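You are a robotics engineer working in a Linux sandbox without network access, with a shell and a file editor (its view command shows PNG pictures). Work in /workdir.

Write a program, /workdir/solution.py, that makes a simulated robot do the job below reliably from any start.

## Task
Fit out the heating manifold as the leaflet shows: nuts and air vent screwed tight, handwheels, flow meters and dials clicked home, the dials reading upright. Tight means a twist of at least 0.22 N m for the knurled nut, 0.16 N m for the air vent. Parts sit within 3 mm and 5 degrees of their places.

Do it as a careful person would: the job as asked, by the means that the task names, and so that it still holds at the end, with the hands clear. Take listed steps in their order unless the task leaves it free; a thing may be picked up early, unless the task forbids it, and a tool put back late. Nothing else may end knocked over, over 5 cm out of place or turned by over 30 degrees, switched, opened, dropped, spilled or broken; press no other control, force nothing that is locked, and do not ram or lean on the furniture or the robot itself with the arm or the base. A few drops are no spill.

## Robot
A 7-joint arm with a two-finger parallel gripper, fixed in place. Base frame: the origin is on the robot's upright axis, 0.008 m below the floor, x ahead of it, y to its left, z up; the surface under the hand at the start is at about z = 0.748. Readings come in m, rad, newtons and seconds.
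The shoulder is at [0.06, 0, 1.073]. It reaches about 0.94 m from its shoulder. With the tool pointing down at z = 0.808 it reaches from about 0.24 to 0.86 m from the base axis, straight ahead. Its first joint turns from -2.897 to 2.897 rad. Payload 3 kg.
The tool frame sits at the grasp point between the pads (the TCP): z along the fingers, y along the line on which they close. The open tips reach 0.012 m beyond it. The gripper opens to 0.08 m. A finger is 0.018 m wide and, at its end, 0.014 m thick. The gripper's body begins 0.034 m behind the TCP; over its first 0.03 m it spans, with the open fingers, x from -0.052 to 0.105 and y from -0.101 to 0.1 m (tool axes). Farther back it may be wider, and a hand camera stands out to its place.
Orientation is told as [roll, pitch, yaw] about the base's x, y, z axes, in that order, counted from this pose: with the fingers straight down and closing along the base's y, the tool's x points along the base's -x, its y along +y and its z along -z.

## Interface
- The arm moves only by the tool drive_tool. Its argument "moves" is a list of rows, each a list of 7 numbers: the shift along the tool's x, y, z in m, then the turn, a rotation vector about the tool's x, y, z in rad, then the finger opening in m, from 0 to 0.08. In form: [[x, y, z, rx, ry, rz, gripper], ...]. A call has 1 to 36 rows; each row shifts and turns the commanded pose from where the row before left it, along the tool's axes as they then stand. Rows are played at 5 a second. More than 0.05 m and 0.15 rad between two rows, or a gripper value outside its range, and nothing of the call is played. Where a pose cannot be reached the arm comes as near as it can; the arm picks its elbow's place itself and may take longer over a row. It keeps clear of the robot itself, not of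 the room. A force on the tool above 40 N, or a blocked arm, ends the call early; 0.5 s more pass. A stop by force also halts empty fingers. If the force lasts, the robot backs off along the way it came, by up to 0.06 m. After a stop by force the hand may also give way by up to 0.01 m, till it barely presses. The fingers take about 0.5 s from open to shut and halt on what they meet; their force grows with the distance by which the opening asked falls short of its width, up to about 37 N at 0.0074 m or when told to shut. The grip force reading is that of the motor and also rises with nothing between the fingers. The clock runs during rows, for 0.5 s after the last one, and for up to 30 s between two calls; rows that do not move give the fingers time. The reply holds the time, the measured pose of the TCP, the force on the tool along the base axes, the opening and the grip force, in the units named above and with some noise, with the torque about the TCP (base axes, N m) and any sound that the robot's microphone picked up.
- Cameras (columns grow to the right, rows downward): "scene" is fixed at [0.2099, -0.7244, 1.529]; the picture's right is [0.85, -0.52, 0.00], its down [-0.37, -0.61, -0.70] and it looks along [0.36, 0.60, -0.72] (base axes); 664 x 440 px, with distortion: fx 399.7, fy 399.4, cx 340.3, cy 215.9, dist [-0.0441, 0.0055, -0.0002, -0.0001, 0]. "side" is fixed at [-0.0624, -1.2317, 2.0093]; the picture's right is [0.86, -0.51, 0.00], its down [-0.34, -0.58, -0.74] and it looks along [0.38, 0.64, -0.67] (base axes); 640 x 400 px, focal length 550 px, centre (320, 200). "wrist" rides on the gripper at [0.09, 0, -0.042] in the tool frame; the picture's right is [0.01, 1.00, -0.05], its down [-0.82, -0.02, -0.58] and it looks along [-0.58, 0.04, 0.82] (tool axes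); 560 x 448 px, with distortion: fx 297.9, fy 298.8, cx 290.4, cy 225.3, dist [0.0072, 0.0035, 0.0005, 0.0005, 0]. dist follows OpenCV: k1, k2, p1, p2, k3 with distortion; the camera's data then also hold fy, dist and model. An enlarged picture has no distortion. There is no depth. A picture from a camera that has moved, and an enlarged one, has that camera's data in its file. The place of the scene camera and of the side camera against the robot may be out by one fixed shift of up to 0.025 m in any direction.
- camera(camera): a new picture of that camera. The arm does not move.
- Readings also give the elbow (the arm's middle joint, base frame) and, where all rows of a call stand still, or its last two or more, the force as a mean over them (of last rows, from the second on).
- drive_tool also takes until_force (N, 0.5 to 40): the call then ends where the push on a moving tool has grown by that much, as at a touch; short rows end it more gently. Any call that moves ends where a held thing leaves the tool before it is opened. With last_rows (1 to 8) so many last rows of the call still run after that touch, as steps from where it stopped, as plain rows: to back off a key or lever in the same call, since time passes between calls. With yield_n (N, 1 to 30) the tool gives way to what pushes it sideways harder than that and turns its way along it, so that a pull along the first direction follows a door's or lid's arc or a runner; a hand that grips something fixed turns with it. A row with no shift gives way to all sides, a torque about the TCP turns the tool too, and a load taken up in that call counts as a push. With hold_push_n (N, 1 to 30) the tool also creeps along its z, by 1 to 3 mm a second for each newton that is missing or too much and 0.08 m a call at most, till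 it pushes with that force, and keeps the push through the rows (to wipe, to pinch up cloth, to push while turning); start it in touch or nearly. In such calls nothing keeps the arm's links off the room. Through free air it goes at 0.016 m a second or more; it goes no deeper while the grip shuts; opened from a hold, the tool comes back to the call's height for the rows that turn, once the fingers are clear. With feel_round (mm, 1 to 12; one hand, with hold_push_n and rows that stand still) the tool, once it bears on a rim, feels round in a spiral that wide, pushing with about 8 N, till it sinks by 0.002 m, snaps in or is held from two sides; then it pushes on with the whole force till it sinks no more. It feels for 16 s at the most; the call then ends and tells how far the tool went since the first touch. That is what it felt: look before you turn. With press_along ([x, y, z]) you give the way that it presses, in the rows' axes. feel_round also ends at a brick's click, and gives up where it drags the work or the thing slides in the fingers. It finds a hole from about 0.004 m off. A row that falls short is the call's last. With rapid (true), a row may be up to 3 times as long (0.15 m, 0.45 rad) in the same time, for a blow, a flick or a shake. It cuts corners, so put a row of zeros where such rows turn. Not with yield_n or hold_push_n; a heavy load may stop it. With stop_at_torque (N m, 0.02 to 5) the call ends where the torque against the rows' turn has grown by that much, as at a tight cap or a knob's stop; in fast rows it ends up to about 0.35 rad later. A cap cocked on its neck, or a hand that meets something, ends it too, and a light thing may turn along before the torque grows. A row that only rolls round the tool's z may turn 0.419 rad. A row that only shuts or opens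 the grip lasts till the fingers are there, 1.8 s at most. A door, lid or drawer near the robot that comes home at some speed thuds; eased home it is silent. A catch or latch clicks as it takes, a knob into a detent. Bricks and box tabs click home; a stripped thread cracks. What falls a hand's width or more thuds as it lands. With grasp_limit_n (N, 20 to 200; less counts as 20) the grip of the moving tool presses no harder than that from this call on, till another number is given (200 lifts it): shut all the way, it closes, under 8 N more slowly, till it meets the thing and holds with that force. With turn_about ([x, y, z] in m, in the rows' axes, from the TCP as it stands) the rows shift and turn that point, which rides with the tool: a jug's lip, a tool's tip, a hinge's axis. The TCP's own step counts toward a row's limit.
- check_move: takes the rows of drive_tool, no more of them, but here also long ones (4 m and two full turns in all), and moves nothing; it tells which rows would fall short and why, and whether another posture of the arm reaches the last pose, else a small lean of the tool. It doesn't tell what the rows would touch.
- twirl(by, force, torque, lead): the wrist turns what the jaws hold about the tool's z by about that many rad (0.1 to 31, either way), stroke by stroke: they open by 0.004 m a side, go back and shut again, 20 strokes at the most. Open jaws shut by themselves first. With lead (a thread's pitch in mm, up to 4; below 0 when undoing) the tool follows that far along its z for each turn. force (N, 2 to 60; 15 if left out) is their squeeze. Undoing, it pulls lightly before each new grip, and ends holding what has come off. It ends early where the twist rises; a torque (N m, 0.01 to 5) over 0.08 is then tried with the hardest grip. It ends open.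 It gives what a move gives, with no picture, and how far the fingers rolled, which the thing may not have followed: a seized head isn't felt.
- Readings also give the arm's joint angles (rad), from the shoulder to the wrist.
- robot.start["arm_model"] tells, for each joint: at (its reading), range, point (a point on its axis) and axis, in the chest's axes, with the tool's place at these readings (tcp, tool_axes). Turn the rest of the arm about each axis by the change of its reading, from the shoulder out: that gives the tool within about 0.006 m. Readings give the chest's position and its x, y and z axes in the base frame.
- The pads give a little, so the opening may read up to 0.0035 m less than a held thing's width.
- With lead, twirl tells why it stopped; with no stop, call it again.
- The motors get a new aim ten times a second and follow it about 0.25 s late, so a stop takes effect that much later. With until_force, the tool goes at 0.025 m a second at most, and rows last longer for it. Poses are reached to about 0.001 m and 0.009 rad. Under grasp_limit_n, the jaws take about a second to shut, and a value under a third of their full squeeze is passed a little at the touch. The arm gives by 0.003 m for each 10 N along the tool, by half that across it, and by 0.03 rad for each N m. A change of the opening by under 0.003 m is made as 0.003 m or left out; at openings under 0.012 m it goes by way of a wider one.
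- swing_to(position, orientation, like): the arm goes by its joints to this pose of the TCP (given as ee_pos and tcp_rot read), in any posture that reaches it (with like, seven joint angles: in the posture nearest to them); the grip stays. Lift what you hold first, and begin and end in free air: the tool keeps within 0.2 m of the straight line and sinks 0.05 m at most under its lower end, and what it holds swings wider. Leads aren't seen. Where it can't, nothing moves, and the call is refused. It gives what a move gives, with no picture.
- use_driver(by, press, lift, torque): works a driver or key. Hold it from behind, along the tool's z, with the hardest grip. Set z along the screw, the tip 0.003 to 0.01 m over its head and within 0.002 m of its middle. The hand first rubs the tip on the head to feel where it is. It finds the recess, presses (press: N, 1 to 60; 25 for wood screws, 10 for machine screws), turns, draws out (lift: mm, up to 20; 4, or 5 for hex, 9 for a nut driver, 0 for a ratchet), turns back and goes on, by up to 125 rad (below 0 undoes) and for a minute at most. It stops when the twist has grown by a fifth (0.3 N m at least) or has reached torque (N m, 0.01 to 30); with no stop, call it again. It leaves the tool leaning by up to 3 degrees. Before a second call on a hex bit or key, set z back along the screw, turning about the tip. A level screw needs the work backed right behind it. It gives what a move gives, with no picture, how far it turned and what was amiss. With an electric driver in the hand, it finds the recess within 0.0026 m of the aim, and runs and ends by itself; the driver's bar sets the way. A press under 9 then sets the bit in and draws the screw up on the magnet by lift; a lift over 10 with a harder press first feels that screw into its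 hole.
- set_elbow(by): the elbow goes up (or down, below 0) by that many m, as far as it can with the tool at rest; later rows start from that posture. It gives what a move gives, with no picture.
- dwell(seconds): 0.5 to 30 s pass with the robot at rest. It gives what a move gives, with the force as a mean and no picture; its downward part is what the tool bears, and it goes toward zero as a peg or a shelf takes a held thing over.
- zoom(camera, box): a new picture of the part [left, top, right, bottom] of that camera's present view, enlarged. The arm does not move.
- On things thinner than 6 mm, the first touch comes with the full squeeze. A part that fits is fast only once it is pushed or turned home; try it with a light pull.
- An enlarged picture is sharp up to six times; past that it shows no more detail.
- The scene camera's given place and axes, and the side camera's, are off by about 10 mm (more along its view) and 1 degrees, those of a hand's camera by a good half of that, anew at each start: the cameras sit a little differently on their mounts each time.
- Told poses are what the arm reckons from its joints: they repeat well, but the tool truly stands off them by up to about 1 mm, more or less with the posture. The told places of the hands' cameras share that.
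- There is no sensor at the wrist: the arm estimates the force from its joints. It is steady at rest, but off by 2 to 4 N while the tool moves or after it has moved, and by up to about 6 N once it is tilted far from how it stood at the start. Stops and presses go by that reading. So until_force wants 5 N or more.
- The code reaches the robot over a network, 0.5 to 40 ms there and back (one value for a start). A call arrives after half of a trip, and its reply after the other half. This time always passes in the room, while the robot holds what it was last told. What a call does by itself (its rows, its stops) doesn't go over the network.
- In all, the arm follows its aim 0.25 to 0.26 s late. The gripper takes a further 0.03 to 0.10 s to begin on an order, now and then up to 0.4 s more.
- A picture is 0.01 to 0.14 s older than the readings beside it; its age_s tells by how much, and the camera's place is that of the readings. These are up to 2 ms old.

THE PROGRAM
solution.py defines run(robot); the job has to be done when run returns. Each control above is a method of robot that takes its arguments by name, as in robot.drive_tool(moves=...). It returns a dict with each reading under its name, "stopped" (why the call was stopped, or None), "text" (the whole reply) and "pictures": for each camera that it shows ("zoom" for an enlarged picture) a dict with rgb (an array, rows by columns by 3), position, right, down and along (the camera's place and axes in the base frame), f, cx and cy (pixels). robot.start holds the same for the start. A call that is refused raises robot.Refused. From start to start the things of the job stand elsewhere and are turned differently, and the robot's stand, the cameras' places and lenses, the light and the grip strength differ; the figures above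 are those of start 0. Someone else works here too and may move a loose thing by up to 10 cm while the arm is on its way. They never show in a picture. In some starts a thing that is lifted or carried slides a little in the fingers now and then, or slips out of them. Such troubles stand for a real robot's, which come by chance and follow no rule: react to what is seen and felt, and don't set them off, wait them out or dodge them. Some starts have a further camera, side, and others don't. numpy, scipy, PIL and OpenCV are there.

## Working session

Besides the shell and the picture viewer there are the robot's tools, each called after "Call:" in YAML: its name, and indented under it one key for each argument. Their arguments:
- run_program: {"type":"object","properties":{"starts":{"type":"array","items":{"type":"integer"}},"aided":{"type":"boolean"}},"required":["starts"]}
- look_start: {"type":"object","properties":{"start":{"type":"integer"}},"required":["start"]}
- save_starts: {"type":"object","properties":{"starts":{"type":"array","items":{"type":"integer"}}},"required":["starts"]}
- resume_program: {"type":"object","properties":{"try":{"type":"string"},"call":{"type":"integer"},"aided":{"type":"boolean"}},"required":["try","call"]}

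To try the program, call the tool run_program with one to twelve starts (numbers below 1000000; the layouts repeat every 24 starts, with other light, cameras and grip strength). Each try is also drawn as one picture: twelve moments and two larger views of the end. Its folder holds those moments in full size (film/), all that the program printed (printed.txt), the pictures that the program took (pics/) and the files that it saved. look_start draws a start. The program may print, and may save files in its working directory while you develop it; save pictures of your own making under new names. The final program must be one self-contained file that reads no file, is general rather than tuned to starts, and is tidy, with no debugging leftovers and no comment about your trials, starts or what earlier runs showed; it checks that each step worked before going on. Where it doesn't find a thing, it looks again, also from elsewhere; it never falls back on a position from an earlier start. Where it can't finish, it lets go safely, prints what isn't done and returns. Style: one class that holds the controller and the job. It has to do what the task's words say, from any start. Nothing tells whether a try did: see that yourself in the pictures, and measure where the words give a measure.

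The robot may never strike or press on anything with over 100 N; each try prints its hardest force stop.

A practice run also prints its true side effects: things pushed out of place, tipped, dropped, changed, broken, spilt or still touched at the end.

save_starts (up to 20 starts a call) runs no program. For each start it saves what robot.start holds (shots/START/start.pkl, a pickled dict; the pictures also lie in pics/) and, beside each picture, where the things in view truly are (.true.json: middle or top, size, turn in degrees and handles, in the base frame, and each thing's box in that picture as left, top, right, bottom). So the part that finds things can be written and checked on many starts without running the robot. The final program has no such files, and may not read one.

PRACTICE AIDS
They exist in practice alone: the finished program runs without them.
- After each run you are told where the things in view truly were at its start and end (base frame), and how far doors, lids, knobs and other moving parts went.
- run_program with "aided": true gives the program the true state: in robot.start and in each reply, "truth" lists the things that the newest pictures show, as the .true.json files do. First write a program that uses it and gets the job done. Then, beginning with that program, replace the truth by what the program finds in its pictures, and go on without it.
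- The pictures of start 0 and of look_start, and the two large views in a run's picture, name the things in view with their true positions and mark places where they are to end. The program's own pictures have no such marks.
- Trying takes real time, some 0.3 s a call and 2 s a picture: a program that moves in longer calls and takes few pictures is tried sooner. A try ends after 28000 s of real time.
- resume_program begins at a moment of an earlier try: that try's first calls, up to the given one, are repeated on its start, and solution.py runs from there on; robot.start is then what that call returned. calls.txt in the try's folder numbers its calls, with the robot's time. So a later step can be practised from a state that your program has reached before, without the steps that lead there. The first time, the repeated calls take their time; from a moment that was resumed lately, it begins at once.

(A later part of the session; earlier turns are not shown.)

```bash
cd /workdir && cat src/a_head.py src/b_arm.py
```

```text
"""Fits out the heating manifold with a seven-joint arm, its gripper and its wrist camera.

The manifold serves as the target against which the wrist camera is calibrated. Loose parts are
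found by matching their shapes to colours and edges, and grips are planned over a height map of
the bench. A part that cannot be taken the right way round is set down and taken again.

Shapes are given in millimetres at nominal size; places are in metres in the base frame.
"""
import contextlib
import functools
import itertools
from types import SimpleNamespace as Record

import cv2
import numpy as np
from scipy.optimize import least_squares
from scipy.spatial.transform import Rotation

MM = 0.001
X, Y, Z = np.eye(3)
DOWN = np.diag([-1.0, 1.0, -1.0])

# The arm: joint ranges and the links from shoulder to elbow, wrist and tool.
JOINT_RANGE = np.array([[-2.86, 2.86], [-1.72, 1.72], [-2.86, 2.86], [0.11, 3.03],
                        [-2.86, 2.86], [-0.57, 3.12], [-3.64, 2.07]])
SHOULDER = np.array([0.06, 0, 1.073])
UPPER_ARM = np.array([0.0825, 0, 0.316])
FOREARM = np.array([-0.0825, 0, 0.384])
WRIST_TO_TOOL = np.array([-0.088, 0, 0.207])
FINGERTIP = 0.012
WIDE_OPEN = 0.08
ROUGH_BENCH = 0.748     # the bench's height to a centimetre; the camera finds it exactly

# Boxes are (x0, x1, y0, y1, z0, z1). A finger's y counts outward from its pad.
FINGER = [(-9, 9, 0, 14, -6, 12), (-10, 10, 2, 21, -14, -6), (-10, 10, 4, 26, -34, -14)]
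HAND = [(-19, 19, -101, 101, -60, -34), (-25, 25, -104, 104, -85, -60),
        (-32, 32, -104, 104, -126, -85), (-52, -30, -16, 16, -83, -47),
        (76, 96, -15, 15, -70, -41), (96, 110, -15, 15, -70, -52), (30, 80, -8, 8, -95, -60),
        (-45, 45, -50, 90, -200, -110)]

# The manifold: x runs along the bars, y away from the labels, z up from the bench.
FRONT, REAR = -40, 40
CIRCUITS = (-60, 0, 60)
DIAL_X, VENT_X, LABEL_Y, RIM = -122, 122, -86, 75
SOCKETS = np.array([(x, y, 0.0) for y in (REAR, FRONT) for x in (DIAL_X, *CIRCUITS)])
MANIFOLD = ([(-176, 176, -100, 76, 0, 8), (114, 130, 32, 48, 61, 71)]
            + [(x - 10, x + 10, -62, 62, 8, 31) for x in (-90, 90)]
            + [(-166, 156, y - 15, y + 15, 31, 61) for y in (FRONT, REAR)]
            + [(x - 12, x + 12, y - 12, y + 12, 61, RIM) for x, y, _ in SOCKETS]
            + [(x - 9, x + 9, y - 33, y - 15, 37, 55) for x in CIRCUITS for y in (FRONT, REAR)])

# Materials: mean and spread of (brightness, redness, blueness), as logarithms against the bench.
BENCH, SHADOW, BRASS, STEM, WOOD, LIGHT, GREY, DARK, RED, BLUE, GREEN, YELLOW = range(12)
MATERIALS = np.float32([
    [(0.00, 0.00, 0.00), (0.12, 0.022, 0.028)], [(-0.40, -0.01, -0.02), (0.35, 0.026, 0.035)],
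    [(0.20, 0.25, -0.38), (0.42, 0.09, 0.18)], [(-0.35, 0.23, -0.36), (0.60, 0.11, 0.22)],
    [(0.35, 0.27, -0.23), (0.45, 0.08, 0.13)], [(0.60, 0.13, 0.05), (0.32, 0.06, 0.08)],
    [(-0.05, 0.13, 0.03), (0.35, 0.11, 0.07)], [(-1.10, 0.11, 0.03), (0.55, 0.07, 0.08)],
    [(-0.25, 0.95, -0.16), (0.42, 0.28, 0.32)], [(-0.10, -0.32, 0.55), (0.55, 0.14, 0.16)],
    [(-0.10, -0.32, -0.37), (0.55, 0.11, 0.15)], [(0.30, 0.23, -0.65), (0.45, 0.09, 0.18)]])
WHEEL_COLOURS = {'blue handwheel': BLUE, 'green handwheel': GREEN, 'yellow handwheel': YELLOW}

# Flat faces are (corner, first side, second side, material); the first one is the best seen.
MANIFOLD_FACES = [((-176, -100, 8), (352, 0, 0), (0, 30, 0), LIGHT),
                  ((-176, -130, 0), (352, 0, 0), (0, 25, 0), BENCH),
                  ((-144, -55, 61), (288, 0, 0), (0, 30, 0), BRASS),
                  ((-144, 25, 61), (288, 0, 0), (0, 30, 0), BRASS)]
LEAFLET_FACES = [((-210, -96, 2), (420, 0, 0), (0, 160, 261), LIGHT),
                 ((-210, -96, 0), (0, 193, 0), (420, 0, 0), LIGHT)]
BLOCK_FACES = [[((-100, -w / 2, h), (200, 0, 0), (0, w, 0), WOOD),
                ((-100, -w / 2, 0), (200, 0, 0), (0, 0, h), WOOD),
                ((-100, w / 2, 0), (0, 0, h), (200, 0, 0), WOOD),
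                ((100, -w / 2, 0), (0, w, 0), (0, 0, h), WOOD),
                ((-100, -w / 2, 0), (0, 0, h), (0, w, 0), WOOD)] for w, h in ((50, 18), (18, 50))]

# Round things, from the foot up: (radius, height, material of the stretch that follows).
PROFILES = {
    'socket': [(0, 63, BRASS), (12, 63, BRASS), (12, 75.2, BRASS), (8.2, 74.5, STEM),
               (0, 74.5, STEM)],
    'valve insert': [(0, 0, BRASS), (7.8, 0, STEM), (7.8, 15, BRASS), (10.5, 15, BRASS),
                     (10.5, 19, BRASS), (6, 19, LIGHT), (6, 34.5, LIGHT), (3, 34.5, LIGHT),
                     (3, 45, LIGHT), (0, 45, LIGHT)],
    'knurled nut': [(0, 11.5, DARK), (6.6, 11.5, GREY), (12.3, 0, LIGHT), (15.9, 0, GREY),
                    (15.9, 14.4, LIGHT), (6.6, 14.4, DARK), (0, 14.4, DARK)],
    'air vent': [(0, 0, STEM), (9, 0, BRASS), (11.7, 0, BRASS), (11.7, 12.5, BRASS),
                 (16, 15.5, BRASS), (16, 45, BRASS), (14, 47, BRASS), (4.5, 47, DARK),
                 (4.5, 56, DARK), (0, 56, DARK)],
    'flow meter': [(0, 0, BRASS), (7.8, 0, STEM), (7.8, 16.5, RED), (11.8, 16.5, RED),
                   (11.8, 26.7, RED), (7.5, 26.7, GREY), (7.5, 55, RED), (0, 55, RED)],
    **{name: [(0, 2, DARK), (3.3, 2, paint), (5.4, 0, paint), (17, 0, paint), (17, 19.5, paint),
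              (15, 22, paint), (0, 22, paint)] for name, paint in WHEEL_COLOURS.items()},
    **{name: [(0, 0, BRASS), (7.8, 0, STEM), (7.8, 14, STEM), (11, 14, STEM), (11, 23.8, case),
              (22, 23.8, case), (22, 37, case), (19.5, 39, LIGHT), (0, 39, LIGHT)]
       for name, case in (('pressure gauge', DARK), ('thermometer', LIGHT))}}
SLENDER = ('valve insert', 'flow meter')    # these go into a socket from a leaning hand too
POLISHED = ('knurled nut',)                 # their steep faces mirror the bench
DIALS = ('pressure gauge', 'thermometer')
NEEDLE_FROM_UP = np.radians(124.5)
FACETS = 32     # round a dial's case; gripped between two of them it would turn

# rests: tilts in degrees in which a part can lie; rocks: from how far off it settles upright.
# holds: (radius, lower end, upper end) of a band to grip, and the height of the tool on it.
# meet, entered, home: the foot's height where it meets its seat, is surely in it, and ends.
KINDS = {
    'valve insert': Record(count=3, rests=(0, 80, 105), rocks=10, holds=[(6, 19, 35, 35.5)],
                           meet=RIM, entered=66, home=60, fixing='loose'),
    'knurled nut': Record(count=3, rests=(0, 90, 180), rocks=15,
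                          holds=[(16, 0, 15, 12), (16, 0, 15, 20)],
                          meet=106, entered=77, home=68, fixing='thread', twist=0.22),
    'air vent': Record(count=1, rests=(0, 90, 180), rocks=10,
                       holds=[(16, 15, 46, 40), (16, 15, 46, 28)],
                       meet=70.5, entered=68, home=60, fixing='thread', twist=0.16),
    'flow meter': Record(count=3, rests=(0, 99), rocks=5,
                         holds=[(7.5, 27, 56, 44), (7.5, 27, 56, 53), (12, 16, 27, 22)],
                         meet=RIM, entered=67, home=59, fixing='click'),
    **{name: Record(count=1, rests=(0, 90, 180), rocks=15, holds=[(17, 0, 19, 12), (17, 0, 19, 22)],
                    meet=106, entered=101, home=96, fixing='click') for name in WHEEL_COLOURS},
    **{name: Record(count=1, rests=(0, 59, 90, 180), rocks=5, holds=[(22, 22, 37, 34)],
                    meet=RIM, entered=67, home=61, fixing='click') for name in DIALS}}

# The height map: cell size, half its width, and the margins by which obstacles are grown.
CELL, MAP_REACH = 0.0015, 0.75
MARGINS = (0, 0.0015, 0.0045, 0.009, 0.018)
TRAVEL_HEIGHT = 0.155
SCREW_TWIST = 0.3


def unit(vector):
    return vector / np.maximum(np.linalg.norm(vector, axis=-1, keepdims=True), 1e-9)


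def heading(vector):
    return np.arctan2(vector[1], vector[0])


def turn(axis, angle):
    """Rotation matrices about the x, y or z axis (0, 1, 2) for any array of angles."""
    angle = np.asarray(angle, float)
    i, j = (axis + 1) % 3, (axis + 2) % 3
    matrix = np.zeros(angle.shape + (3, 3))
    matrix[..., axis, axis] = 1
    matrix[..., i, i] = matrix[..., j, j] = np.cos(angle)
    matrix[..., j, i], matrix[..., i, j] = np.sin(angle), -np.sin(angle)
    return matrix


def rotation(vector):
    return Rotation.from_rotvec(vector).as_matrix()


def angle_between(axes, other):
    return np.arccos(np.clip(((axes * other).sum() - 1) / 2, -1, 1))


def rotated(points, matrices):
    return points @ np.swapaxes(matrices, -1, -2)


def box_corners(box, margin=0):
    return np.array(list(itertools.product(*(np.reshape(box, (3, 2)) + [-margin, margin]))))


def box_points(boxes, spacing):
    """Points on the surfaces of boxes."""
    points = []
    for box in boxes:
        ends = np.reshape(box, (3, 2))
        ticks = [np.linspace(a, b, int(np.ceil((b - a) / spacing)) + 1) for a, b in ends]
        for axis in range(3):
            grid = np.meshgrid(*ticks[:axis], ends[axis], *ticks[axis + 1:])
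            points.append(np.stack(grid, -1).reshape(-1, 3))
    return np.unique(np.concatenate(points), axis=0)


def search(score, guess, span, count, rounds=7):
    """The best parameters within guess +- span and their score, by ever closer sampling."""
    random = np.random.default_rng(0)
    best, span = np.array([guess], float), np.array(span, float)
    for index in range(rounds):
        size = max(count // 4, 50) if index else count
        trials = best[random.integers(len(best), size=size)]
        trials = np.r_[best, trials + random.uniform(-1, 1, trials.shape) * span]
        scores = np.concatenate([score(trials[i:i + 500]) for i in range(0, len(trials), 500)])
        best = trials[np.argsort(-scores)[:max(3, size // 60)]]
        span = span * (0.55 if index else 0.28)
    return best[0], scores.max()


def forward(joints):
    """The tool's place and axes, the elbow and the wrist for one posture or many."""
    q = np.asarray(joints, float).T
    upper = turn(2, q[0]) @ turn(1, q[1]) @ turn(2, q[2])
    fore = upper @ turn(1, q[3])
    hand = fore @ turn(2, q[4]) @ turn(1, q[5])
    elbow = SHOULDER + upper @ UPPER_ARM
    wrist = elbow + fore @ FOREARM
    return wrist + hand @ WRIST_TO_TOOL, hand @ turn(2, q[6]), elbow, wrist


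def inverse(position, axes):
    """Elbow-up postures that reach a tool pose, solved for a fan of angles of the last joint."""
    reach = axes.T @ (position - SHOULDER)
    q7 = np.tile(np.radians(np.arange(0, 360, 2)) - heading(reach), 2)
    span = turn(2, q7) @ reach - WRIST_TO_TOOL
    upper, fore = np.linalg.norm(UPPER_ARM), np.linalg.norm(FOREARM)
    with np.errstate(invalid='ignore'):
        q4 = (np.arccos(((span ** 2).sum(1) - upper ** 2 - fore ** 2) / (2 * upper * fore))
              + np.arccos(unit(UPPER_ARM) @ unit(FOREARM)))
        arm = turn(1, -q4) @ UPPER_ARM + FOREARM
        sine = -span[:, 1] / arm[:, 0]
        cosine = np.repeat([1, -1], len(q7) // 2) * np.sqrt(1 - sine ** 2)
    q5 = np.arctan2(sine, cosine)
    q6 = np.arctan2(arm[:, 0] * cosine, arm[:, 2]) - np.arctan2(span[:, 0], span[:, 2])
    q4, q5, q6, q7 = np.array([q4, q5, q6, q7])[:, np.abs(q5) < 1.7]
    ball = axes @ turn(2, -q7) @ turn(1, -q6) @ turn(2, -q5) @ turn(1, -q4)
    postures = np.concatenate([
        np.c_[np.arctan2(sign * ball[:, 1, 2], sign * ball[:, 0, 2]),
              sign * np.arccos(np.clip(ball[:, 2, 2], -1, 1)),
              np.arctan2(sign * ball[:, 2, 1], -sign * ball[:, 2, 0]), q4, q5, q6, q7]
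        for sign in (1, -1)])
    low, high = JOINT_RANGE.T
    postures = (postures - low) % (2 * np.pi) + low
    return postures[((postures > low + 0.08) & (postures < high - 0.08)).all(1)
                    & (np.abs(postures[:, 2]) < 1.1)]


def middle_of(kind):
    """The height of a round part's centre of volume above its foot."""
    radius, height, _ = np.array(PROFILES[kind]).T
    slices = np.diff(height) * (radius[1:] + radius[:-1]) ** 2
    return slices @ (height[1:] + height[:-1]) / 2 / slices.sum()


@functools.cache
def skin(kind):
    """Points spiralling over a round part, their normals scaled by area, and their materials."""
    radius, height, material = np.array(PROFILES[kind]).T
    ends = np.r_[0, np.cumsum(np.hypot(np.diff(radius), np.diff(height)))]
    way = np.arange(0.01, ends[-1], 0.02)
    stretch, r = np.searchsorted(ends, way) - 1, np.interp(way, ends, radius)[:, None]
    outward = turn(2, np.arange(len(way)) * np.pi * (3 - 5 ** 0.5))[:, :, 0]
    normals = unit(outward * np.diff(height)[stretch, None] - Z * np.diff(radius)[stretch, None])
    points = outward * r + Z * np.interp(way, ends, height)[:, None]
    return points, normals * r * 2 * np.pi * 0.02, material[stretch].astype(int)


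def visible(kind, points, eye):
    """Which points of a round part are not hidden from the eye by the part itself."""
    section = np.zeros((400, 150), np.uint8)
    cv2.fillPoly(section, [np.int32(np.array(PROFILES[kind])[:, :2] * 5 + [0, 5])], 1)
    rays = points[:, None] + unit(eye - points)[:, None] * np.arange(1.5, 50, 1.5)[:, None]
    rows = np.clip(rays[..., 2] * 5 + 5, 0, 399).astype(int)
    columns = np.minimum(np.hypot(rays[..., 0], rays[..., 1]) * 5 + 2, 149).astype(int)
    return ~section[rows, columns].any(1)


@functools.cache
def patches(kind):
    """A round part's points, normals, materials and seen areas, every ten degrees off its axis."""
    points, normals, materials = skin(kind)
    sights = []
    for direction in turn(1, np.radians(np.arange(0, 181, 10)))[:, :, 2]:
        area = np.cumsum(np.maximum(normals @ direction, 0))
        picked = np.searchsorted(area, (np.arange(120) + 0.5) / 120 * area[-1])
        seen = visible(kind, points[picked], 300 * direction)
        sights.append((points[picked], unit(normals[picked]), materials[picked],
                       seen * area[-1] / 120))
    return [np.array(column) for column in zip(*sights)]


def facing(foot, axis, eye):
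    """A round part's frame with z along its axis and x towards the eye."""
    side = unit(np.cross(axis, eye - foot))
    return np.stack(np.broadcast_arrays(np.cross(side, axis), side, axis), -1)


def project(view, points):
    local = (points - view.eye) @ (view.axes @ view.lens.T)
    return local[..., :2] / np.maximum(local[..., 2:], MM)


def unproject(view, pixels, height):
    """Where the rays through pixels meet a level plane."""
    rays = np.insert(pixels, 2, 1, -1) @ np.linalg.inv(view.axes @ view.lens.T)
    return view.eye + rays * (height - view.eye[2]) / np.minimum(rays[..., 2:], -0.01)


def in_picture(view, points):
    pixels = project(view, points)
    return ((pixels > 5) & (pixels < np.array(view.rgb.shape[1::-1]) - 5)).all(-1)


def sample(view, image, points):
    """An image's values at a two-dimensional array of points in space."""
    return cv2.remap(image, np.float32(project(view, points)), None, cv2.INTER_LINEAR)


def odds_at(view, points, materials):
    pixels = np.clip(project(view, points) + 0.5, 0, np.array(view.rgb.shape[1::-1]) - 1)
    return view.odds[pixels[..., 1].astype(int), pixels[..., 0].astype(int), materials]


def silhouette(view, solids):
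    """The pixels covered by convex solids, each given by points that span it."""
    mask = np.zeros(view.rgb.shape[:2], np.uint8)
    for points in solids:
        depth = (points - view.eye) @ view.axes[:, 2] - 0.005
        cuts = [(points[i] * depth[j] - points[j] * depth[i]) / (depth[j] - depth[i])
                for i in np.flatnonzero(depth < 0) for j in np.flatnonzero(depth > 0)]
        if (depth > 0).any():
            pixels = project(view, np.vstack([points[depth > 0], *cuts]))
            cv2.fillConvexPoly(mask, cv2.convexHull(np.int32(pixels + 0.5)), 1)
    return mask > 0


def edge_map(rgb, blur):
    """The colour gradient's structure tensor, evened out for local contrast and grain."""
    image = cv2.GaussianBlur(np.log(np.float32(rgb) + 40), (0, 0), blur)
    dx, dy = (cv2.Scharr(image, -1, order, 1 - order, scale=1 / 32) for order in (1, 0))
    tensor = np.dstack([(dx * dx).sum(2), (dx * dy).sum(2), (dy * dy).sum(2)])
    energy = tensor[..., 0] + tensor[..., 2]
    around = cv2.GaussianBlur(energy, (0, 0), 3 * blur) + 8 * np.median(energy) + 1e-5
    return tensor / around[..., None]


def edge_match(view, points, tangents):
    """A function that tells how well slightly moved copies of these edges lie on seen ones."""
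    along = unit(project(view, points + tangents * MM) - project(view, points))
    across = np.c_[along[:, 1] ** 2, -2 * along[:, 0] * along[:, 1], along[:, 0] ** 2]
    across *= in_picture(view, points)[:, None]
    count = max(across.any(1).sum(), len(points) / 4)

    def match(copies, coarse=False):
        tensor = sample(view, view.edges[coarse], copies)
        return np.sqrt(np.maximum((tensor * across).sum(-1), 0)).sum(-1) / count
    return match


def against_bench(rgb, bench):
    """Brightness, redness and blueness of each pixel against the bench's own colour there."""
    tone = np.log(cv2.GaussianBlur(np.float32(rgb), (0, 0), 0.8) + 8)
    tone = tone @ np.float32([[1 / 3, 1, 0], [1 / 3, -1, -1], [1 / 3, 0, 1]])
    y, x = np.float32(np.indices(bench.shape)) / 300 - 1
    basis = np.dstack([x ** i * y ** j for i in range(3) for j in range(3 - i)])
    step = bench.sum() // 5000 + 1
    terms, tones = basis[bench][::step], tone[bench][::step]
    trials = tones[::len(tones) // 60 + 1]
    votes = (np.linalg.norm((tones - trials[:, None]) / [4, 1, 1], axis=2) < 0.05).sum(1)
    usual, shading = trials[votes.argmax()], np.zeros((6, 3), np.float32)
    for _ in range(4):
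        alike = np.linalg.norm((tones - usual - terms @ shading) / [4, 1, 1], axis=1) < 0.07
        normal = terms[alike].T @ terms[alike] + 5 * np.eye(6, dtype=np.float32)
        shading = np.linalg.solve(normal, terms[alike].T @ (tones[alike] - usual))
    return tone - usual - basis @ shading


class ManifoldFitter:
    """The controller and the job. A step that does not work raises RuntimeError."""

    def __init__(self, robot):
        self.robot = robot
        self.finger_points = box_points(FINGER, 4.6) * MM
        self.hand_points = box_points(HAND, 10) * MM
        self.mount = np.zeros(6)                    # error of the wrist camera's told pose
        self.origin = ROUGH_BENCH * Z               # the manifold's foot, at bench height
        self.frame, self.scale = np.eye(3), MM      # its axes; metres per nominal millimetre
        self.fixtures, self.blocks = [], []         # convex solids on the bench
        self.parts, self.fitted = [], []
        self.tried = []                             # grips that came to nothing
        self.heights, self.spots = None, []
        self.held, self.jaws, self.sounds = None, WIDE_OPEN, ''
        self.aim = np.zeros(3), DOWN                # the pose that the arm was last told to hold
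        self.read(robot.start)
        wrist = robot.start['pictures']['wrist']
        self.camera = np.array([wrist['position'] - self.position, wrist['along']]) @ self.axes

    # ---- Moving the arm

    def read(self, reply):
        """Takes in the readings of a reply and notices when the held part has gone."""
        self.position = np.array(reply['ee_pos'], float)
        self.axes = Rotation.from_euler('xyz', reply['tcp_rot']).as_matrix() @ DOWN
        self.joints = np.array(reply['joint angles'], float)
        self.opening = reply['opening']
        self.sounds += str(reply.get('heard', ''))
        # Friction keeps the tool a little off its aim; any more means that the aim was reset.
        position, axes = self.aim
        self.aim = (np.where(np.abs(position - self.position) < 0.001, position, self.position),
                    axes if angle_between(axes, self.axes) < 0.015 else self.axes)
        if self.held and self.opening < 0.003:
            kind, self.held = self.held.kind, None
            raise RuntimeError(f'the {kind} slipped out of the fingers')
        return reply

    def move(self, position, axes=None, speed=0.15, rest=2, **options):
        """Drives the tool along a straight line; tells whether it was stopped on the way."""
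        start, frame = self.aim
        axes = frame if axes is None else axes
        shift, twist = (position - start) @ frame, Rotation.from_matrix(frame.T @ axes).as_rotvec()
        count = max(np.linalg.norm(shift) / (0.2 * speed), np.linalg.norm(twist) / 0.12)
        count = int(np.clip(np.ceil(count), 1, 36 - rest))
        rows, shifted, turned = [], np.zeros(3), np.zeros(3)
        for share in np.arange(1, count + 1) / count:
            # Rows are played to four decimals, so each makes up for the rounding before it.
            step = np.round(rotation(turned).T @ (shift * share - shifted), 4)
            spin = np.round(twist * share - turned, 4)
            shifted, turned = shifted + rotation(turned) @ step, turned + spin
            rows.append([*step.tolist(), *spin.tolist(), self.jaws])
        rows += [[0] * 6 + [self.jaws]] * rest
        self.aim = position, axes
        return bool(self.read(self.robot.drive_tool(moves=rows, **options))['stopped'])

    def go(self, position, axes=None, speed=0.15, within=0.003):
        """Moves through free air and corrects until the tool reads as being there."""
        for _ in range(3):
            if self.move(position, axes, speed):
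                raise RuntimeError('the arm was stopped on its way')
            if np.linalg.norm(position - self.position) < within:
                return
        if np.linalg.norm(position - self.position) > within + 0.003:
            raise RuntimeError('the arm fell short of a pose')

    def feel_down(self, position, force=8, speed=0.012):
        """Moves gently until something is touched; tells whether it was."""
        return self.move(position, speed=speed, rest=0, until_force=force)

    def feel_round(self):
        self.read(self.robot.drive_tool(moves=[[0] * 6 + [self.jaws]] * 5, hold_push_n=8,
                                        feel_round=5, press_along=(-self.axes[2]).tolist()))

    def set_jaws(self, opening):
        self.jaws = float(np.clip(opening, 0, WIDE_OPEN))
        return self.read(self.robot.drive_tool(moves=[[0] * 6 + [self.jaws]] * 2))

    def overhead(self, position, axes):
        """The place above a pose from which the hand and its load pass over everything."""
        hang = max(0.04, -(self.hand_points @ axes[2]).min())
        return np.r_[position[:2], max(position[2], self.origin[2] + TRAVEL_HEIGHT + hang)]

    def rise(self):
        target = self.overhead(self.position, self.axes)
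        if target[2] > self.position[2] + 0.005:
            self.go(target, speed=0.12, within=0.02)

    def swing(self, posture):
        """Goes to a posture by the joints, by a higher or nearer way if the direct one is tight."""
        for least, detour in itertools.product((5, 4, 3), range(6)):
            start, middle = self.joints, (self.joints + posture) / 2
            lift = np.array([0, -0.3, 0, 0, 0, 0, 0])
            near = np.array([heading(forward(middle)[3]), -0.1, 0, 2.2, 0, 0.9, middle[6]])
            detours = [[], [middle + lift / 2], [middle + lift], [near],
                       [start + lift, posture + lift], [start + lift, near, posture + lift]]
            stops = detours[detour] + [posture]
            if min(map(self.swing_room, [start] + stops, stops)) >= least:
                with contextlib.suppress(self.robot.Refused):
                    for joints in stops:
                        self.swing_straight(joints)
                    return
        raise RuntimeError('the arm found no free way')

    def swing_straight(self, posture):
        """Turns all joints evenly to a posture, in legs over which the tool's path bends little."""
        for count in range(1, 7):
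            stops = np.linspace(self.joints, posture, count + 1)
            paths = [forward(np.linspace(*leg, 20))[0] for leg in itertools.pairwise(stops)]
            if all(np.linalg.norm(path - np.linspace(path[0], path[-1], 20), axis=1).max() < 0.15
                   and path[:, 2].min() > path[[0, -1], 2].min() - 0.03 for path in paths):
                break
        for joints in stops[1:]:
            position, axes = forward(joints)[:2]
            angles = Rotation.from_matrix(axes @ DOWN).as_euler('xyz')
            reply = self.robot.swing_to(position=position.tolist(), orientation=angles.tolist(),
                                        like=joints.tolist())
            self.aim = position, axes
            if self.read(reply)['stopped']:
                raise RuntimeError('the arm was stopped in a swing')

    def swing_room(self, start, end):
        """The least room round the hand and its load between two postures."""
        places, axes = forward(np.linspace(start, end, 40))[:2]
        points = np.r_[self.hand_points, box_points([(-40, 40, -55, 55, 0, 45)], 20) * MM]
        return self.room((rotated(points, axes) + places[:, None]).reshape(-1, 3))

    def hover(self, position, yaw, pitch=0.0):
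        """Swings to a pose in free air, as near to the place and the yaw as the arm can."""
        for share, change in itertools.product((1, 0.9, 0.8), (0, 0.3, -0.3, 0.7, -0.7, 1.3, -1.3)):
            axes = turn(2, yaw + change) @ turn(1, pitch) @ DOWN
            reach = self.reach(position * [share, share, 1], axes, from_above=False)
            if reach and self.swing_room(reach.posture, reach.posture) == len(MARGINS):
                self.swing(reach.posture)
                break
```

```bash
cd /workdir && cat src/d_plan.py
```

```text
    # ---- Planning

    def cells(self, points):
        """Rows and columns of the height map under points."""
        index = np.int32((points[..., :2] - self.origin[:2] + MAP_REACH) / CELL + 0.5)
        index = np.clip(index, 0, int(2 * MAP_REACH / CELL))
        return index[..., 1], index[..., 0]

    def map_obstacles(self, *without, extra=()):
        """Maps the height of things above the bench, but for some parts; picks free spots."""
        heights = np.zeros((int(2 * MAP_REACH / CELL) + 1,) * 2, np.float32)
        slices = []
        for solid in self.fixtures + self.blocks:
            first, second = np.triu_indices(len(solid))
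            points = np.linspace(solid[first], solid[second], 50).reshape(-1, 3)
            levels = np.arange(solid[:, 2].max(), solid[:, 2].min(), -0.005)
            slices += [(level, points[points[:, 2] > level - 0.008]) for level in levels]
        for level, points in sorted(slices, key=lambda item: item[0]):
            hull = cv2.convexHull(np.stack(self.cells(points)[::-1], 1))
            cv2.fillConvexPoly(heights, hull, level - self.origin[2])
        for part in [*self.parts, *self.fitted, *extra]:
            if not any(part is other for other in without):
                points = self.body(part, every=1)
                np.maximum.at(heights, self.cells(points), points[:, 2] - self.origin[2])
        self.heights = []
        for margin in MARGINS:
            disc = cv2.getStructuringElement(cv2.MORPH_ELLIPSE, (2 * round(margin / CELL) + 1,) * 2)
            self.heights.append(cv2.dilate(heights + np.float32(margin) * (heights > 0), disc))
        space = cv2.distanceTransform(np.uint8(heights == 0), cv2.DIST_L2, 3) * CELL
        spots = self.origin + box_points([(-350, 350, -230, -50, 0, 0)], 20) @ self.frame.T * MM
        merit = (np.minimum(space[self.cells(spots)], 0.15)
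                 - 0.2 * np.abs(np.linalg.norm(spots[:, :2], axis=1) - 0.5))
        for part in without:
            merit -= 0.1 * np.linalg.norm(spots - part.foot, axis=1)
        self.spots = []
        for _ in range(4):
            self.spots.append(spots[merit.argmax()])
            merit[np.linalg.norm(spots - self.spots[-1], axis=1) < 0.07] = -1

    def room(self, points):
        """How many of the margins lie between these points and the obstacles."""
        if self.heights is None:
            return len(MARGINS)
        cells, levels = self.cells(points), points[:, 2] - self.origin[2]
        return next((count for count in range(len(MARGINS), 0, -1)
                     if (levels > self.heights[count - 1][cells]).all()), 0)

    def fingers(self, opening):
        finger = self.finger_points + Y * opening / 2
        return np.r_[finger, finger * [1, -1, 1]]

    def hand_room(self, position, axes, opening):
        """The room round the hand, from 0 (touching) to 5; its body needs more than a finger."""
        fingers = self.room(position + self.fingers(opening) @ axes.T)
        return fingers and min(fingers + 2,
                               self.room(position - 0.003 * Z + self.hand_points @ axes.T))

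    def reach(self, position, axes, from_above=True):
        """The best posture in which to come to a pose, and its cost; None if there is none."""
        postures = inverse(position, axes)
        starts = inverse(self.overhead(position, axes), axes) if from_above else postures
        if not len(postures) or not len(starts):
            return None
        _, _, elbows, wrists = forward(postures)
        slack = np.minimum(postures - JOINT_RANGE[:, 0], JOINT_RANGE[:, 1] - postures)
        costs = (np.abs(postures) @ [0, 0, 0.5, 0, 0.35, 0, 0]
                 + 3 * np.maximum(0.4 - slack, 0).sum(1)
                 + np.maximum([1, 0.25] - postures[:, [3, 5]], 0) @ [3, 2])
        ball = unit(box_points([(-1, 1, -1, 1, -1, -0.1)], 0.5)) * 0.065
        for index in np.argsort(costs)[:6]:
            changes = np.abs(starts - postures[index]).max(1)
            links = np.r_[np.linspace(elbows[index], wrists[index], 6),
                          [position - WRIST_TO_TOOL[2] * axes[:, 2]]]
            if changes.min() < 0.9 and self.room((links[:, None] + ball).reshape(-1, 3)) > 3:
                return Record(posture=starts[changes.argmin()], cost=costs[index])
        return None

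    def grips(self, part):
        """Tool poses in which the pads hold a resting part well, free of obstacles or not."""
        holds = [(2 * radius, *band) for radius, *band in KINDS[part.kind].holds]
        if part.tilt % 180:
            ways = list(itertools.product((0, 180), (0, 8, -8, 16, -16), holds))
            length = PROFILES[part.kind][-1][1]
            ways += [(yaw, 0, (length, None, None, length / 2)) for yaw in (90, 270)]
            bearing = part.pose[2]
        else:
            ways = list(itertools.product((np.arange(FACETS) + 0.5) * 360 / FACETS, (0,), holds))
            bearing = getattr(part, 'up', heading(self.frame[:, 1]))
        for (yaw, roll, (width, low, high, level)), pitch, gap in itertools.product(
                ways, range(-50, 51, 5), (0.007, 0.003)):
            axes = (rotation(part.axis * np.radians(roll)) @ turn(2, bearing + np.radians(yaw))
                    @ turn(1, np.radians(pitch)) @ DOWN)
            opening = min(width * self.scale + 2 * gap, WIDE_OPEN)
            position = part.foot + part.axis * level * self.scale
            depth = np.abs(axes[2]) @ [0.009, opening / 2 + 0.014, FINGERTIP]
            position = position + unit(Z - axes[:, 1] * axes[2, 1]) * max(
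                0, self.origin[2] + depth + 0.002 - position[2])
            foot, axis = (part.foot - position) @ axes, part.axis @ axes
            contact = 8
            if low is not None:
                band = foot + np.arange(low + 0.5, high)[:, None] * axis * self.scale
                contact = (np.abs(band[:, ::2] - [0, 0.0025]) < 0.0085).all(1).sum()
            if contact >= 5:
                cost = (0.15 * max(0, 12 - contact) + abs(roll) / 12 + abs(pitch) / 60
                        + 0.7 * (gap < 0.005) + (angle_between(self.axes, axes) > 0.35))
                cost += sum(4 if angle_between(other.axes, axes) < 0.5 else 2
                            for other in self.tried
                            if np.linalg.norm(other.position - position) < 0.015)
                yield Record(kind=part.kind, position=position, axes=axes, opening=opening,
                             width=width * self.scale, foot=foot, axis=axis, cost=cost,
                             up=turn(2, bearing) @ X @ axes, level=level, tilt=part.tilt)

    def placing(self, grip, target):
        """The best pose in which a grip brings its part to a seat, or at some tilt to the bench.

        A target has the part's foot (None for any free spot), its tilt (None for as it lay) and
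        the degrees by which it may fall short of that tilt, to tip the rest of the way by itself.
        """
        lean = np.arctan2(grip.axis[0], -grip.axis[2])
        if target.tilt is None:
            attitude, tilt = grip.axes, grip.tilt
        else:
            tilt = target.tilt + target.short
            attitude = turn(1, lean - np.copysign(np.radians(tilt), lean)) @ DOWN
        yaws = np.radians(np.arange(-180, 180, 20))
        if target.foot is not None and grip.kind in DIALS:
            yaws = [-heading(attitude @ grip.up)]
        for spot in self.spots if target.foot is None else [target.foot]:
            if target.tilt is None and np.linalg.norm(spot - grip.position) < 0.08:
                continue
            options = []
            for yaw in yaws:
                axes = turn(2, heading(self.frame[:, 1]) + yaw) @ attitude
                foot, cost = spot, 0.25 * abs(yaw) + min(10 * abs(lean), 1)
                if target.foot is None:
                    pose = np.r_[spot[:2], heading(axes @ grip.axis)]
                    (foot,), (axis,) = self.resting(grip.kind, tilt, pose[None])
                    cost = 1 - axis @ unit(spot * [1, 1, 0]) if target.tilt != 0 else 0
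                position = foot - axes @ grip.foot
                if position[2] + (self.hand_points @ axes[2]).min() < self.origin[2] + 0.002:
                    return None
                room = self.hand_room(position, axes, grip.width + 0.012)
                reach = room and self.reach(position, axes)
                if reach:
                    options.append(Record(position=position, axes=axes, posture=reach.posture,
                                          cost=cost + reach.cost + 0.8 * (5 - room), target=target))
            if options:
                return min(options, key=lambda option: option.cost)
        return None

    @staticmethod
    def suits(grip, target):
        """Whether a grip is of the sort that can serve a target."""
        lean = np.degrees(np.arccos(np.clip(-grip.axis[2], -1, 1)))
        if target.tilt is None:
            return True
        if abs(grip.axis[1]) > 0.5:
            return False
        if target.foot is None:
            return abs(lean - target.tilt - target.short) < 76
        return lean < 81 and grip.level > 30 if grip.kind in SLENDER else lean < 1

    def grip_room(self, grip):
        """The room round the hand in a grip; none if the arm cannot reach it."""
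        if not hasattr(grip, 'room'):
            room = self.hand_room(grip.position, grip.axes, grip.opening)
            grip.reach = room and self.reach(grip.position, grip.axes)
            grip.room = room if grip.reach else 0
        return grip.room

    def access(self, part, *without, extra=()):
        """The room for the best grip on a part, as far as more of it matters."""
        self.map_obstacles(part, *without, extra=extra)
        grips = sorted(self.grips(part), key=lambda grip: grip.cost)
        return next((least for least in (3, 2, 1)
                     if any(self.grip_room(grip) >= least for grip in grips)), 0)

    def plan(self, part, goal):
        """A grip and a target for a part: the goal if possible, else a better lie on the bench."""
        self.map_obstacles(part)
        if part.tilt == 180:
            targets = [Record(foot=None, tilt=90, short=short) for short in (0, 5, 10, 15)]
        else:
            targets = [Record(foot=None, tilt=0, short=short)
                       for short in range(0, KINDS[part.kind].rocks + 1, 5)]
        aside = Record(foot=None, tilt=None, short=0)
        targets = [goal, *targets, aside] if part.kind == goal.kind else [aside, *targets]
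        grips = sorted(self.grips(part), key=lambda grip: grip.cost)
        for least, target in itertools.product((4, 3, 2, 1), targets):
            best = None
            for grip in grips:
                if (not self.suits(grip, target) or best and grip.cost > best.cost
                        or self.grip_room(grip) < least):
                    continue
                cost = grip.cost + grip.reach.cost + 0.8 * (5 - grip.room)
                place = not (best and cost > best.cost) and self.placing(grip, target)
                if place and not (best and cost + place.cost > best.cost):
                    best = Record(part=part, grip=grip, place=place, cost=cost + place.cost)
            if best:
                best.cost += 10 * (target is not goal) + 20 * (4 - least)
                return best
        return None

    def choose(self, goal):
        """The plan for the next part to take: one for the goal, unless another must go first."""
        def near(foot):
            return [part for part in self.parts if 0 < np.linalg.norm(part.foot - foot) < 0.22]

        for part in near(goal.foot):
            later = self.access(part, extra=[goal])
            if later < 3 and later < self.access(part) and (plan := self.plan(part, goal)):
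                return plan
        # A missing part may have been taken for one of another kind; the close look will tell.
        kinds = [part.kind for part in self.parts]
        for part in self.parts:
            if goal.kind not in kinds and kinds.count(part.kind) > self.wanted(part.kind):
                part.kind = goal.kind
        parts = [part for part in self.parts if part.kind == goal.kind]
        best = min(filter(None, (self.plan(part, goal) for part in parts)),
                   key=lambda plan: plan.cost, default=None)
        room = best.grip.room if best else 0
        for part in parts if room < 3 else []:
            for other in near(part.foot):
                if self.access(part, other) > room and (plan := self.plan(other, goal)):
                    return plan
        return best

    def lookout(self, part, grip):
        """A place on the way to a grip from which the camera looks steeply down on the part."""
        top = self.overhead(grip.position, grip.axes)
        eye, along = self.camera @ grip.axes.T
        for distance, steep in itertools.product((0.125, 0.15, 0.175, 0.2), (0.33, 0.2, 0.05)):
            steps = np.arange(0.015, distance, CELL)[:, None]
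            tilt = unit(np.cross(-along, Z)) * min(steep, np.arccos(-along[2]))
            sight = self.body(part).mean(0) - steps * (rotation(tilt) @ along)
            position = sight[-1] - eye
            above = np.r_[top[:2], position[2]]
            way = np.r_[np.linspace(top, position, 8), np.linspace(position, above, 8)]
            postures = inverse(position, grip.axes)
            easy = (np.abs(postures - grip.reach.posture).max(1) < 0.7) & (postures[:, 3] > 0.75)
            if (easy.any() and position[2] > self.origin[2] + 0.085 and self.room(sight) > 1
                    and all(self.hand_room(point, grip.axes, grip.opening) > 4 for point in way)):
                return position
        return top
```

```bash
cd /workdir && cat src/e_job.py
```

```text
    # ---- Taking and setting down

    def approach(self, goal):
        """Brings the hand over the next part until a close look bears out a plan for it."""
        plan, views = self.choose(goal), []
        for _ in range(4):
            if not plan:
                break
            self.map_obstacles(plan.part)
            self.rise()
            self.tried.append(plan.grip)
            self.swing(plan.grip.reach.posture)
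            self.set_jaws(plan.grip.opening)
            self.go(self.lookout(plan.part, plan.grip), plan.grip.axes)
            part = self.inspect(plan.part, views)
            self.tried.pop()
            moved = np.linalg.norm(part.pose[:2] - plan.part.pose[:2]) > 0.03
            plan = self.plan(part, goal)
            if plan and not moved and angle_between(self.axes, plan.grip.axes) < 0.35:
                return plan
        raise RuntimeError(f'no {goal.kind} was found that the fingers can get at')

    def take(self, part, grip):
        """Lowers the open fingers round a part, closes them on it and lifts it."""
        self.jaws = grip.opening
        self.tried.append(grip)
        self.go(np.r_[grip.position[:2], self.position[2]], grip.axes, speed=0.08, within=0.0012)
        if self.feel_down(grip.position, force=10, speed=0.025):
            raise RuntimeError(f'the fingers met something beside the {grip.kind}')
        self.set_jaws(0)
        grip.foot[::2] = ((part.foot - self.position) @ self.axes)[::2]
        if not -0.005 < self.opening - grip.width < 0.003:
            self.set_jaws(grip.opening)
            raise RuntimeError(f'the fingers did not close on the {grip.kind}')
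        self.parts = [other for other in self.parts if other is not part]
        self.held = self.tried.pop()
        self.rise()

    def carry(self, place, above):
        """Carries the held part to some height above its place."""
        self.swing(place.posture)
        self.go(place.position + above * Z, place.axes, speed=0.1)

    def release(self):
        self.held = None
        self.set_jaws(self.opening + 0.013)
        self.rise()

    def set_down(self, place):
        """Puts the held part on the bench and notes how it should now lie."""
        grip, target = self.held, place.target
        self.carry(place, 0.02)
        self.feel_down(place.position - 0.004 * Z, force=6, speed=0.008)
        axis = self.axes @ grip.axis
        middle = self.position + self.axes @ grip.foot + axis * middle_of(grip.kind) * self.scale
        tilt = grip.tilt if target.tilt is None else target.tilt
        pose = np.r_[middle[:2], heading(axis)]
        (foot,), (axis,) = self.resting(grip.kind, tilt, pose[None])
        self.parts.append(Record(kind=grip.kind, tilt=tilt, pose=pose, foot=foot, axis=axis))
        self.release()

    # ---- Fitting

    def foot_height(self, grip):
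        """The height of the gripped part's foot above the bench, in nominal millimetres."""
        return (self.position + self.axes @ grip.foot - self.origin)[2] / self.scale

    def enter(self, place):
        """Lowers the held part onto its seat, feeling round for it if it stops on a rim."""
        grip, kind = self.held, KINDS[self.held.kind]
        self.carry(place, (kind.meet - kind.home + 22) * self.scale)
        base, self.sounds = place.position - kind.home * self.scale * Z, ''
        for aside in (0, 0.003, -0.003):
            start = base + unit(np.cross(place.axes[:, 1], Z)) * aside
            self.go(start + (kind.meet + 10) * self.scale * Z, place.axes, 0.03, within=0.001)
            self.feel_down(start + (kind.home - 1) * self.scale * Z, force=7)
            for felt in range(4):
                if felt:
                    self.feel_round()
                off = np.linalg.norm((self.position - start)[:2])
                # A part that has slid in the fingers reads high, but the seat keeps it in place.
                allowance = 4 if felt and off < 0.002 else 0
                if off < 0.0065 and self.foot_height(grip) < kind.entered + allowance:
                    return
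                if off > 0.004:
                    break
            self.go(np.r_[self.position[:2], base[2] + (kind.meet + 10) * self.scale], speed=0.03)
        raise RuntimeError(f'the {grip.kind} did not go onto its seat')

    def withstands(self, twist):
        """Whether the part between the open fingers stands up to a twist before they slip."""
        self.move(self.aim[0], self.aim[1] @ turn(2, -0.8 if self.joints[6] > 0 else 0))
        for _ in range(6):
            turned = self.robot.drive_tool(moves=[[0] * 7] * 2 + [[0, 0, 0, 0, 0, 0.02, 0]] * 5)
            if turned['moment'][2] - self.set_jaws(self.jaws)['moment'][2] > twist:
                return True
        return False

    def screw_tight(self):
        """Turns the held part until the twist has risen, and checks that it ran down first."""
        grip, kind, self.held = self.held, KINDS[self.held.kind], None
        level = self.origin[2] + (kind.home + kind.holds[0][3] + 2) * self.scale
        position = np.r_[(self.position + self.axes @ grip.foot)[:2], level]
        rolled = stops = 0
        self.set_jaws(grip.width + 0.012)
        for _ in range(9):
            self.go(position, turn(2, heading(-self.axes[:, 0])) @ DOWN, speed=0.03)
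            reply = self.read(self.robot.twirl(by=float(np.clip(27 - rolled, 6, 17)), force=25,
                                               torque=SCREW_TWIST, lead=1.5))
            rolled, stops = rolled + reply['fingers rolled'], stops + bool(reply['stopped'])
            tight = ('twist' in str(reply['stopped'])
                     or rolled > 24 and self.withstands(1.15 * kind.twist))
            if tight or stops == 3:
                break
        self.set_jaws(self.jaws)
        self.rise()
        if not tight or rolled < 10:
            raise RuntimeError(f'the {grip.kind} did not screw down tight')

    def set_upright(self):
        """Leaves the held dial in its socket, turned until it is seen to read upright."""
        grip, position = self.held, self.position
        foot = position + self.axes @ grip.foot
        for tolerance in (2, 2, 3, 3, 4):
            self.release()
            up = self.read_dial(self.look(), grip.kind, foot)
            error, locked = heading(turn(2, -up) @ self.frame[:, 1]), 'snap' in self.sounds
            if abs(error) < np.radians(5 if locked else tolerance):
                return
            if locked or self.feel_down(position, force=10, speed=0.025):
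                break
            self.set_jaws(0)
            self.held = grip
            self.move(position, turn(2, error) @ self.axes)
        raise RuntimeError(f'the {grip.kind} does not read upright')

    def click_home(self, seat):
        """Presses the held part until it clicks, if need be with the closed fingertips."""
        kind = self.held.kind
        if kind in DIALS:
            self.set_upright()
        else:
            self.feel_down(self.position - 0.018 * Z, force=28, speed=0.006)
            self.release()
        top = seat + PROFILES[kind][-1][1] * self.scale * Z
        for force in (28, 34):
            if 'snap' not in self.sounds:
                self.hover(self.overhead(top, DOWN), heading(-self.axes[:, 0]))
                self.set_jaws(0)
                self.go(top + (FINGERTIP + 0.02) * Z, within=0.001)
                self.feel_down(top - 0.008 * Z, force=force, speed=0.006)
                self.rise()
        if 'snap' not in self.sounds:
            raise RuntimeError(f'the {kind} did not click')

    def fit(self, kind, station):
        """Fetches a part and fixes it at its station; after a mishap it looks the bench over."""
        goal = Record(kind=kind, foot=self.on_manifold([*station, KINDS[kind].home]), axis=Z,
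                      tilt=0, short=0)
        mishaps = surveys = 0
        for _ in range(30):
            try:
                if surveys < mishaps:
                    self.empty_hand()
                    self.survey(mishaps)
                    surveys = mishaps
                plan = self.approach(goal)
                self.take(plan.part, plan.grip)
                if plan.place.target is goal:
                    self.enter(plan.place)
                    break
                self.set_down(plan.place)
            except (RuntimeError, self.robot.Refused):
                mishaps += 1
                if mishaps == 10:
                    raise
        else:
            raise RuntimeError(f'the {kind} could not be taken the right way round')
        if KINDS[kind].fixing == 'thread':
            self.screw_tight()
        elif KINDS[kind].fixing == 'click':
            self.click_home(goal.foot)
        else:
            self.release()
        self.fitted.append(goal)

    def empty_hand(self):
        """Lifts the hand clear and puts down what it holds, if need be where it came from."""
        self.rise()
        if self.held:
            grip, target = self.held, Record(foot=None, tilt=None, short=0)
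            self.set_down(self.placing(grip, target) or Record(
                position=grip.position, axes=grip.axes, posture=grip.reach.posture, target=target))

    # ---- The job

    def prepare(self):
        """Finds the manifold and all parts; returns the handwheels in the circuits' order."""
        overview = self.find_manifold()
        self.calibrate(overview)
        wheels = self.read_labels(self.remount(overview))
        self.fixtures = [self.on_manifold(box_corners(box)) for box in MANIFOLD]
        self.survey()
        return wheels

    def run(self):
        steps = []
        try:
            wheels = self.prepare()
            steps += [(kind, (x, REAR)) for kind in ('valve insert', 'knurled nut')
                      for x in CIRCUITS]
            steps += [('air vent', (VENT_X, REAR))]
            steps += [(kind, (x, REAR)) for kind, x in zip(wheels, CIRCUITS)]
            steps += [('flow meter', (x, FRONT)) for x in CIRCUITS]
            steps += [(kind, (DIAL_X, y)) for kind, y in zip(DIALS, (REAR, FRONT))]
            for step in steps:
                self.fit(*step)
        except (RuntimeError, self.robot.Refused) as trouble:
            left = ', '.join(kind for kind, _ in steps[len(self.fitted):]) or 'all parts'
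            print(f'Stopped because {trouble}. Not fitted: {left}.')
            with contextlib.suppress(RuntimeError, self.robot.Refused):
                self.empty_hand()


def run(robot):
    ManifoldFitter(robot).run()
```

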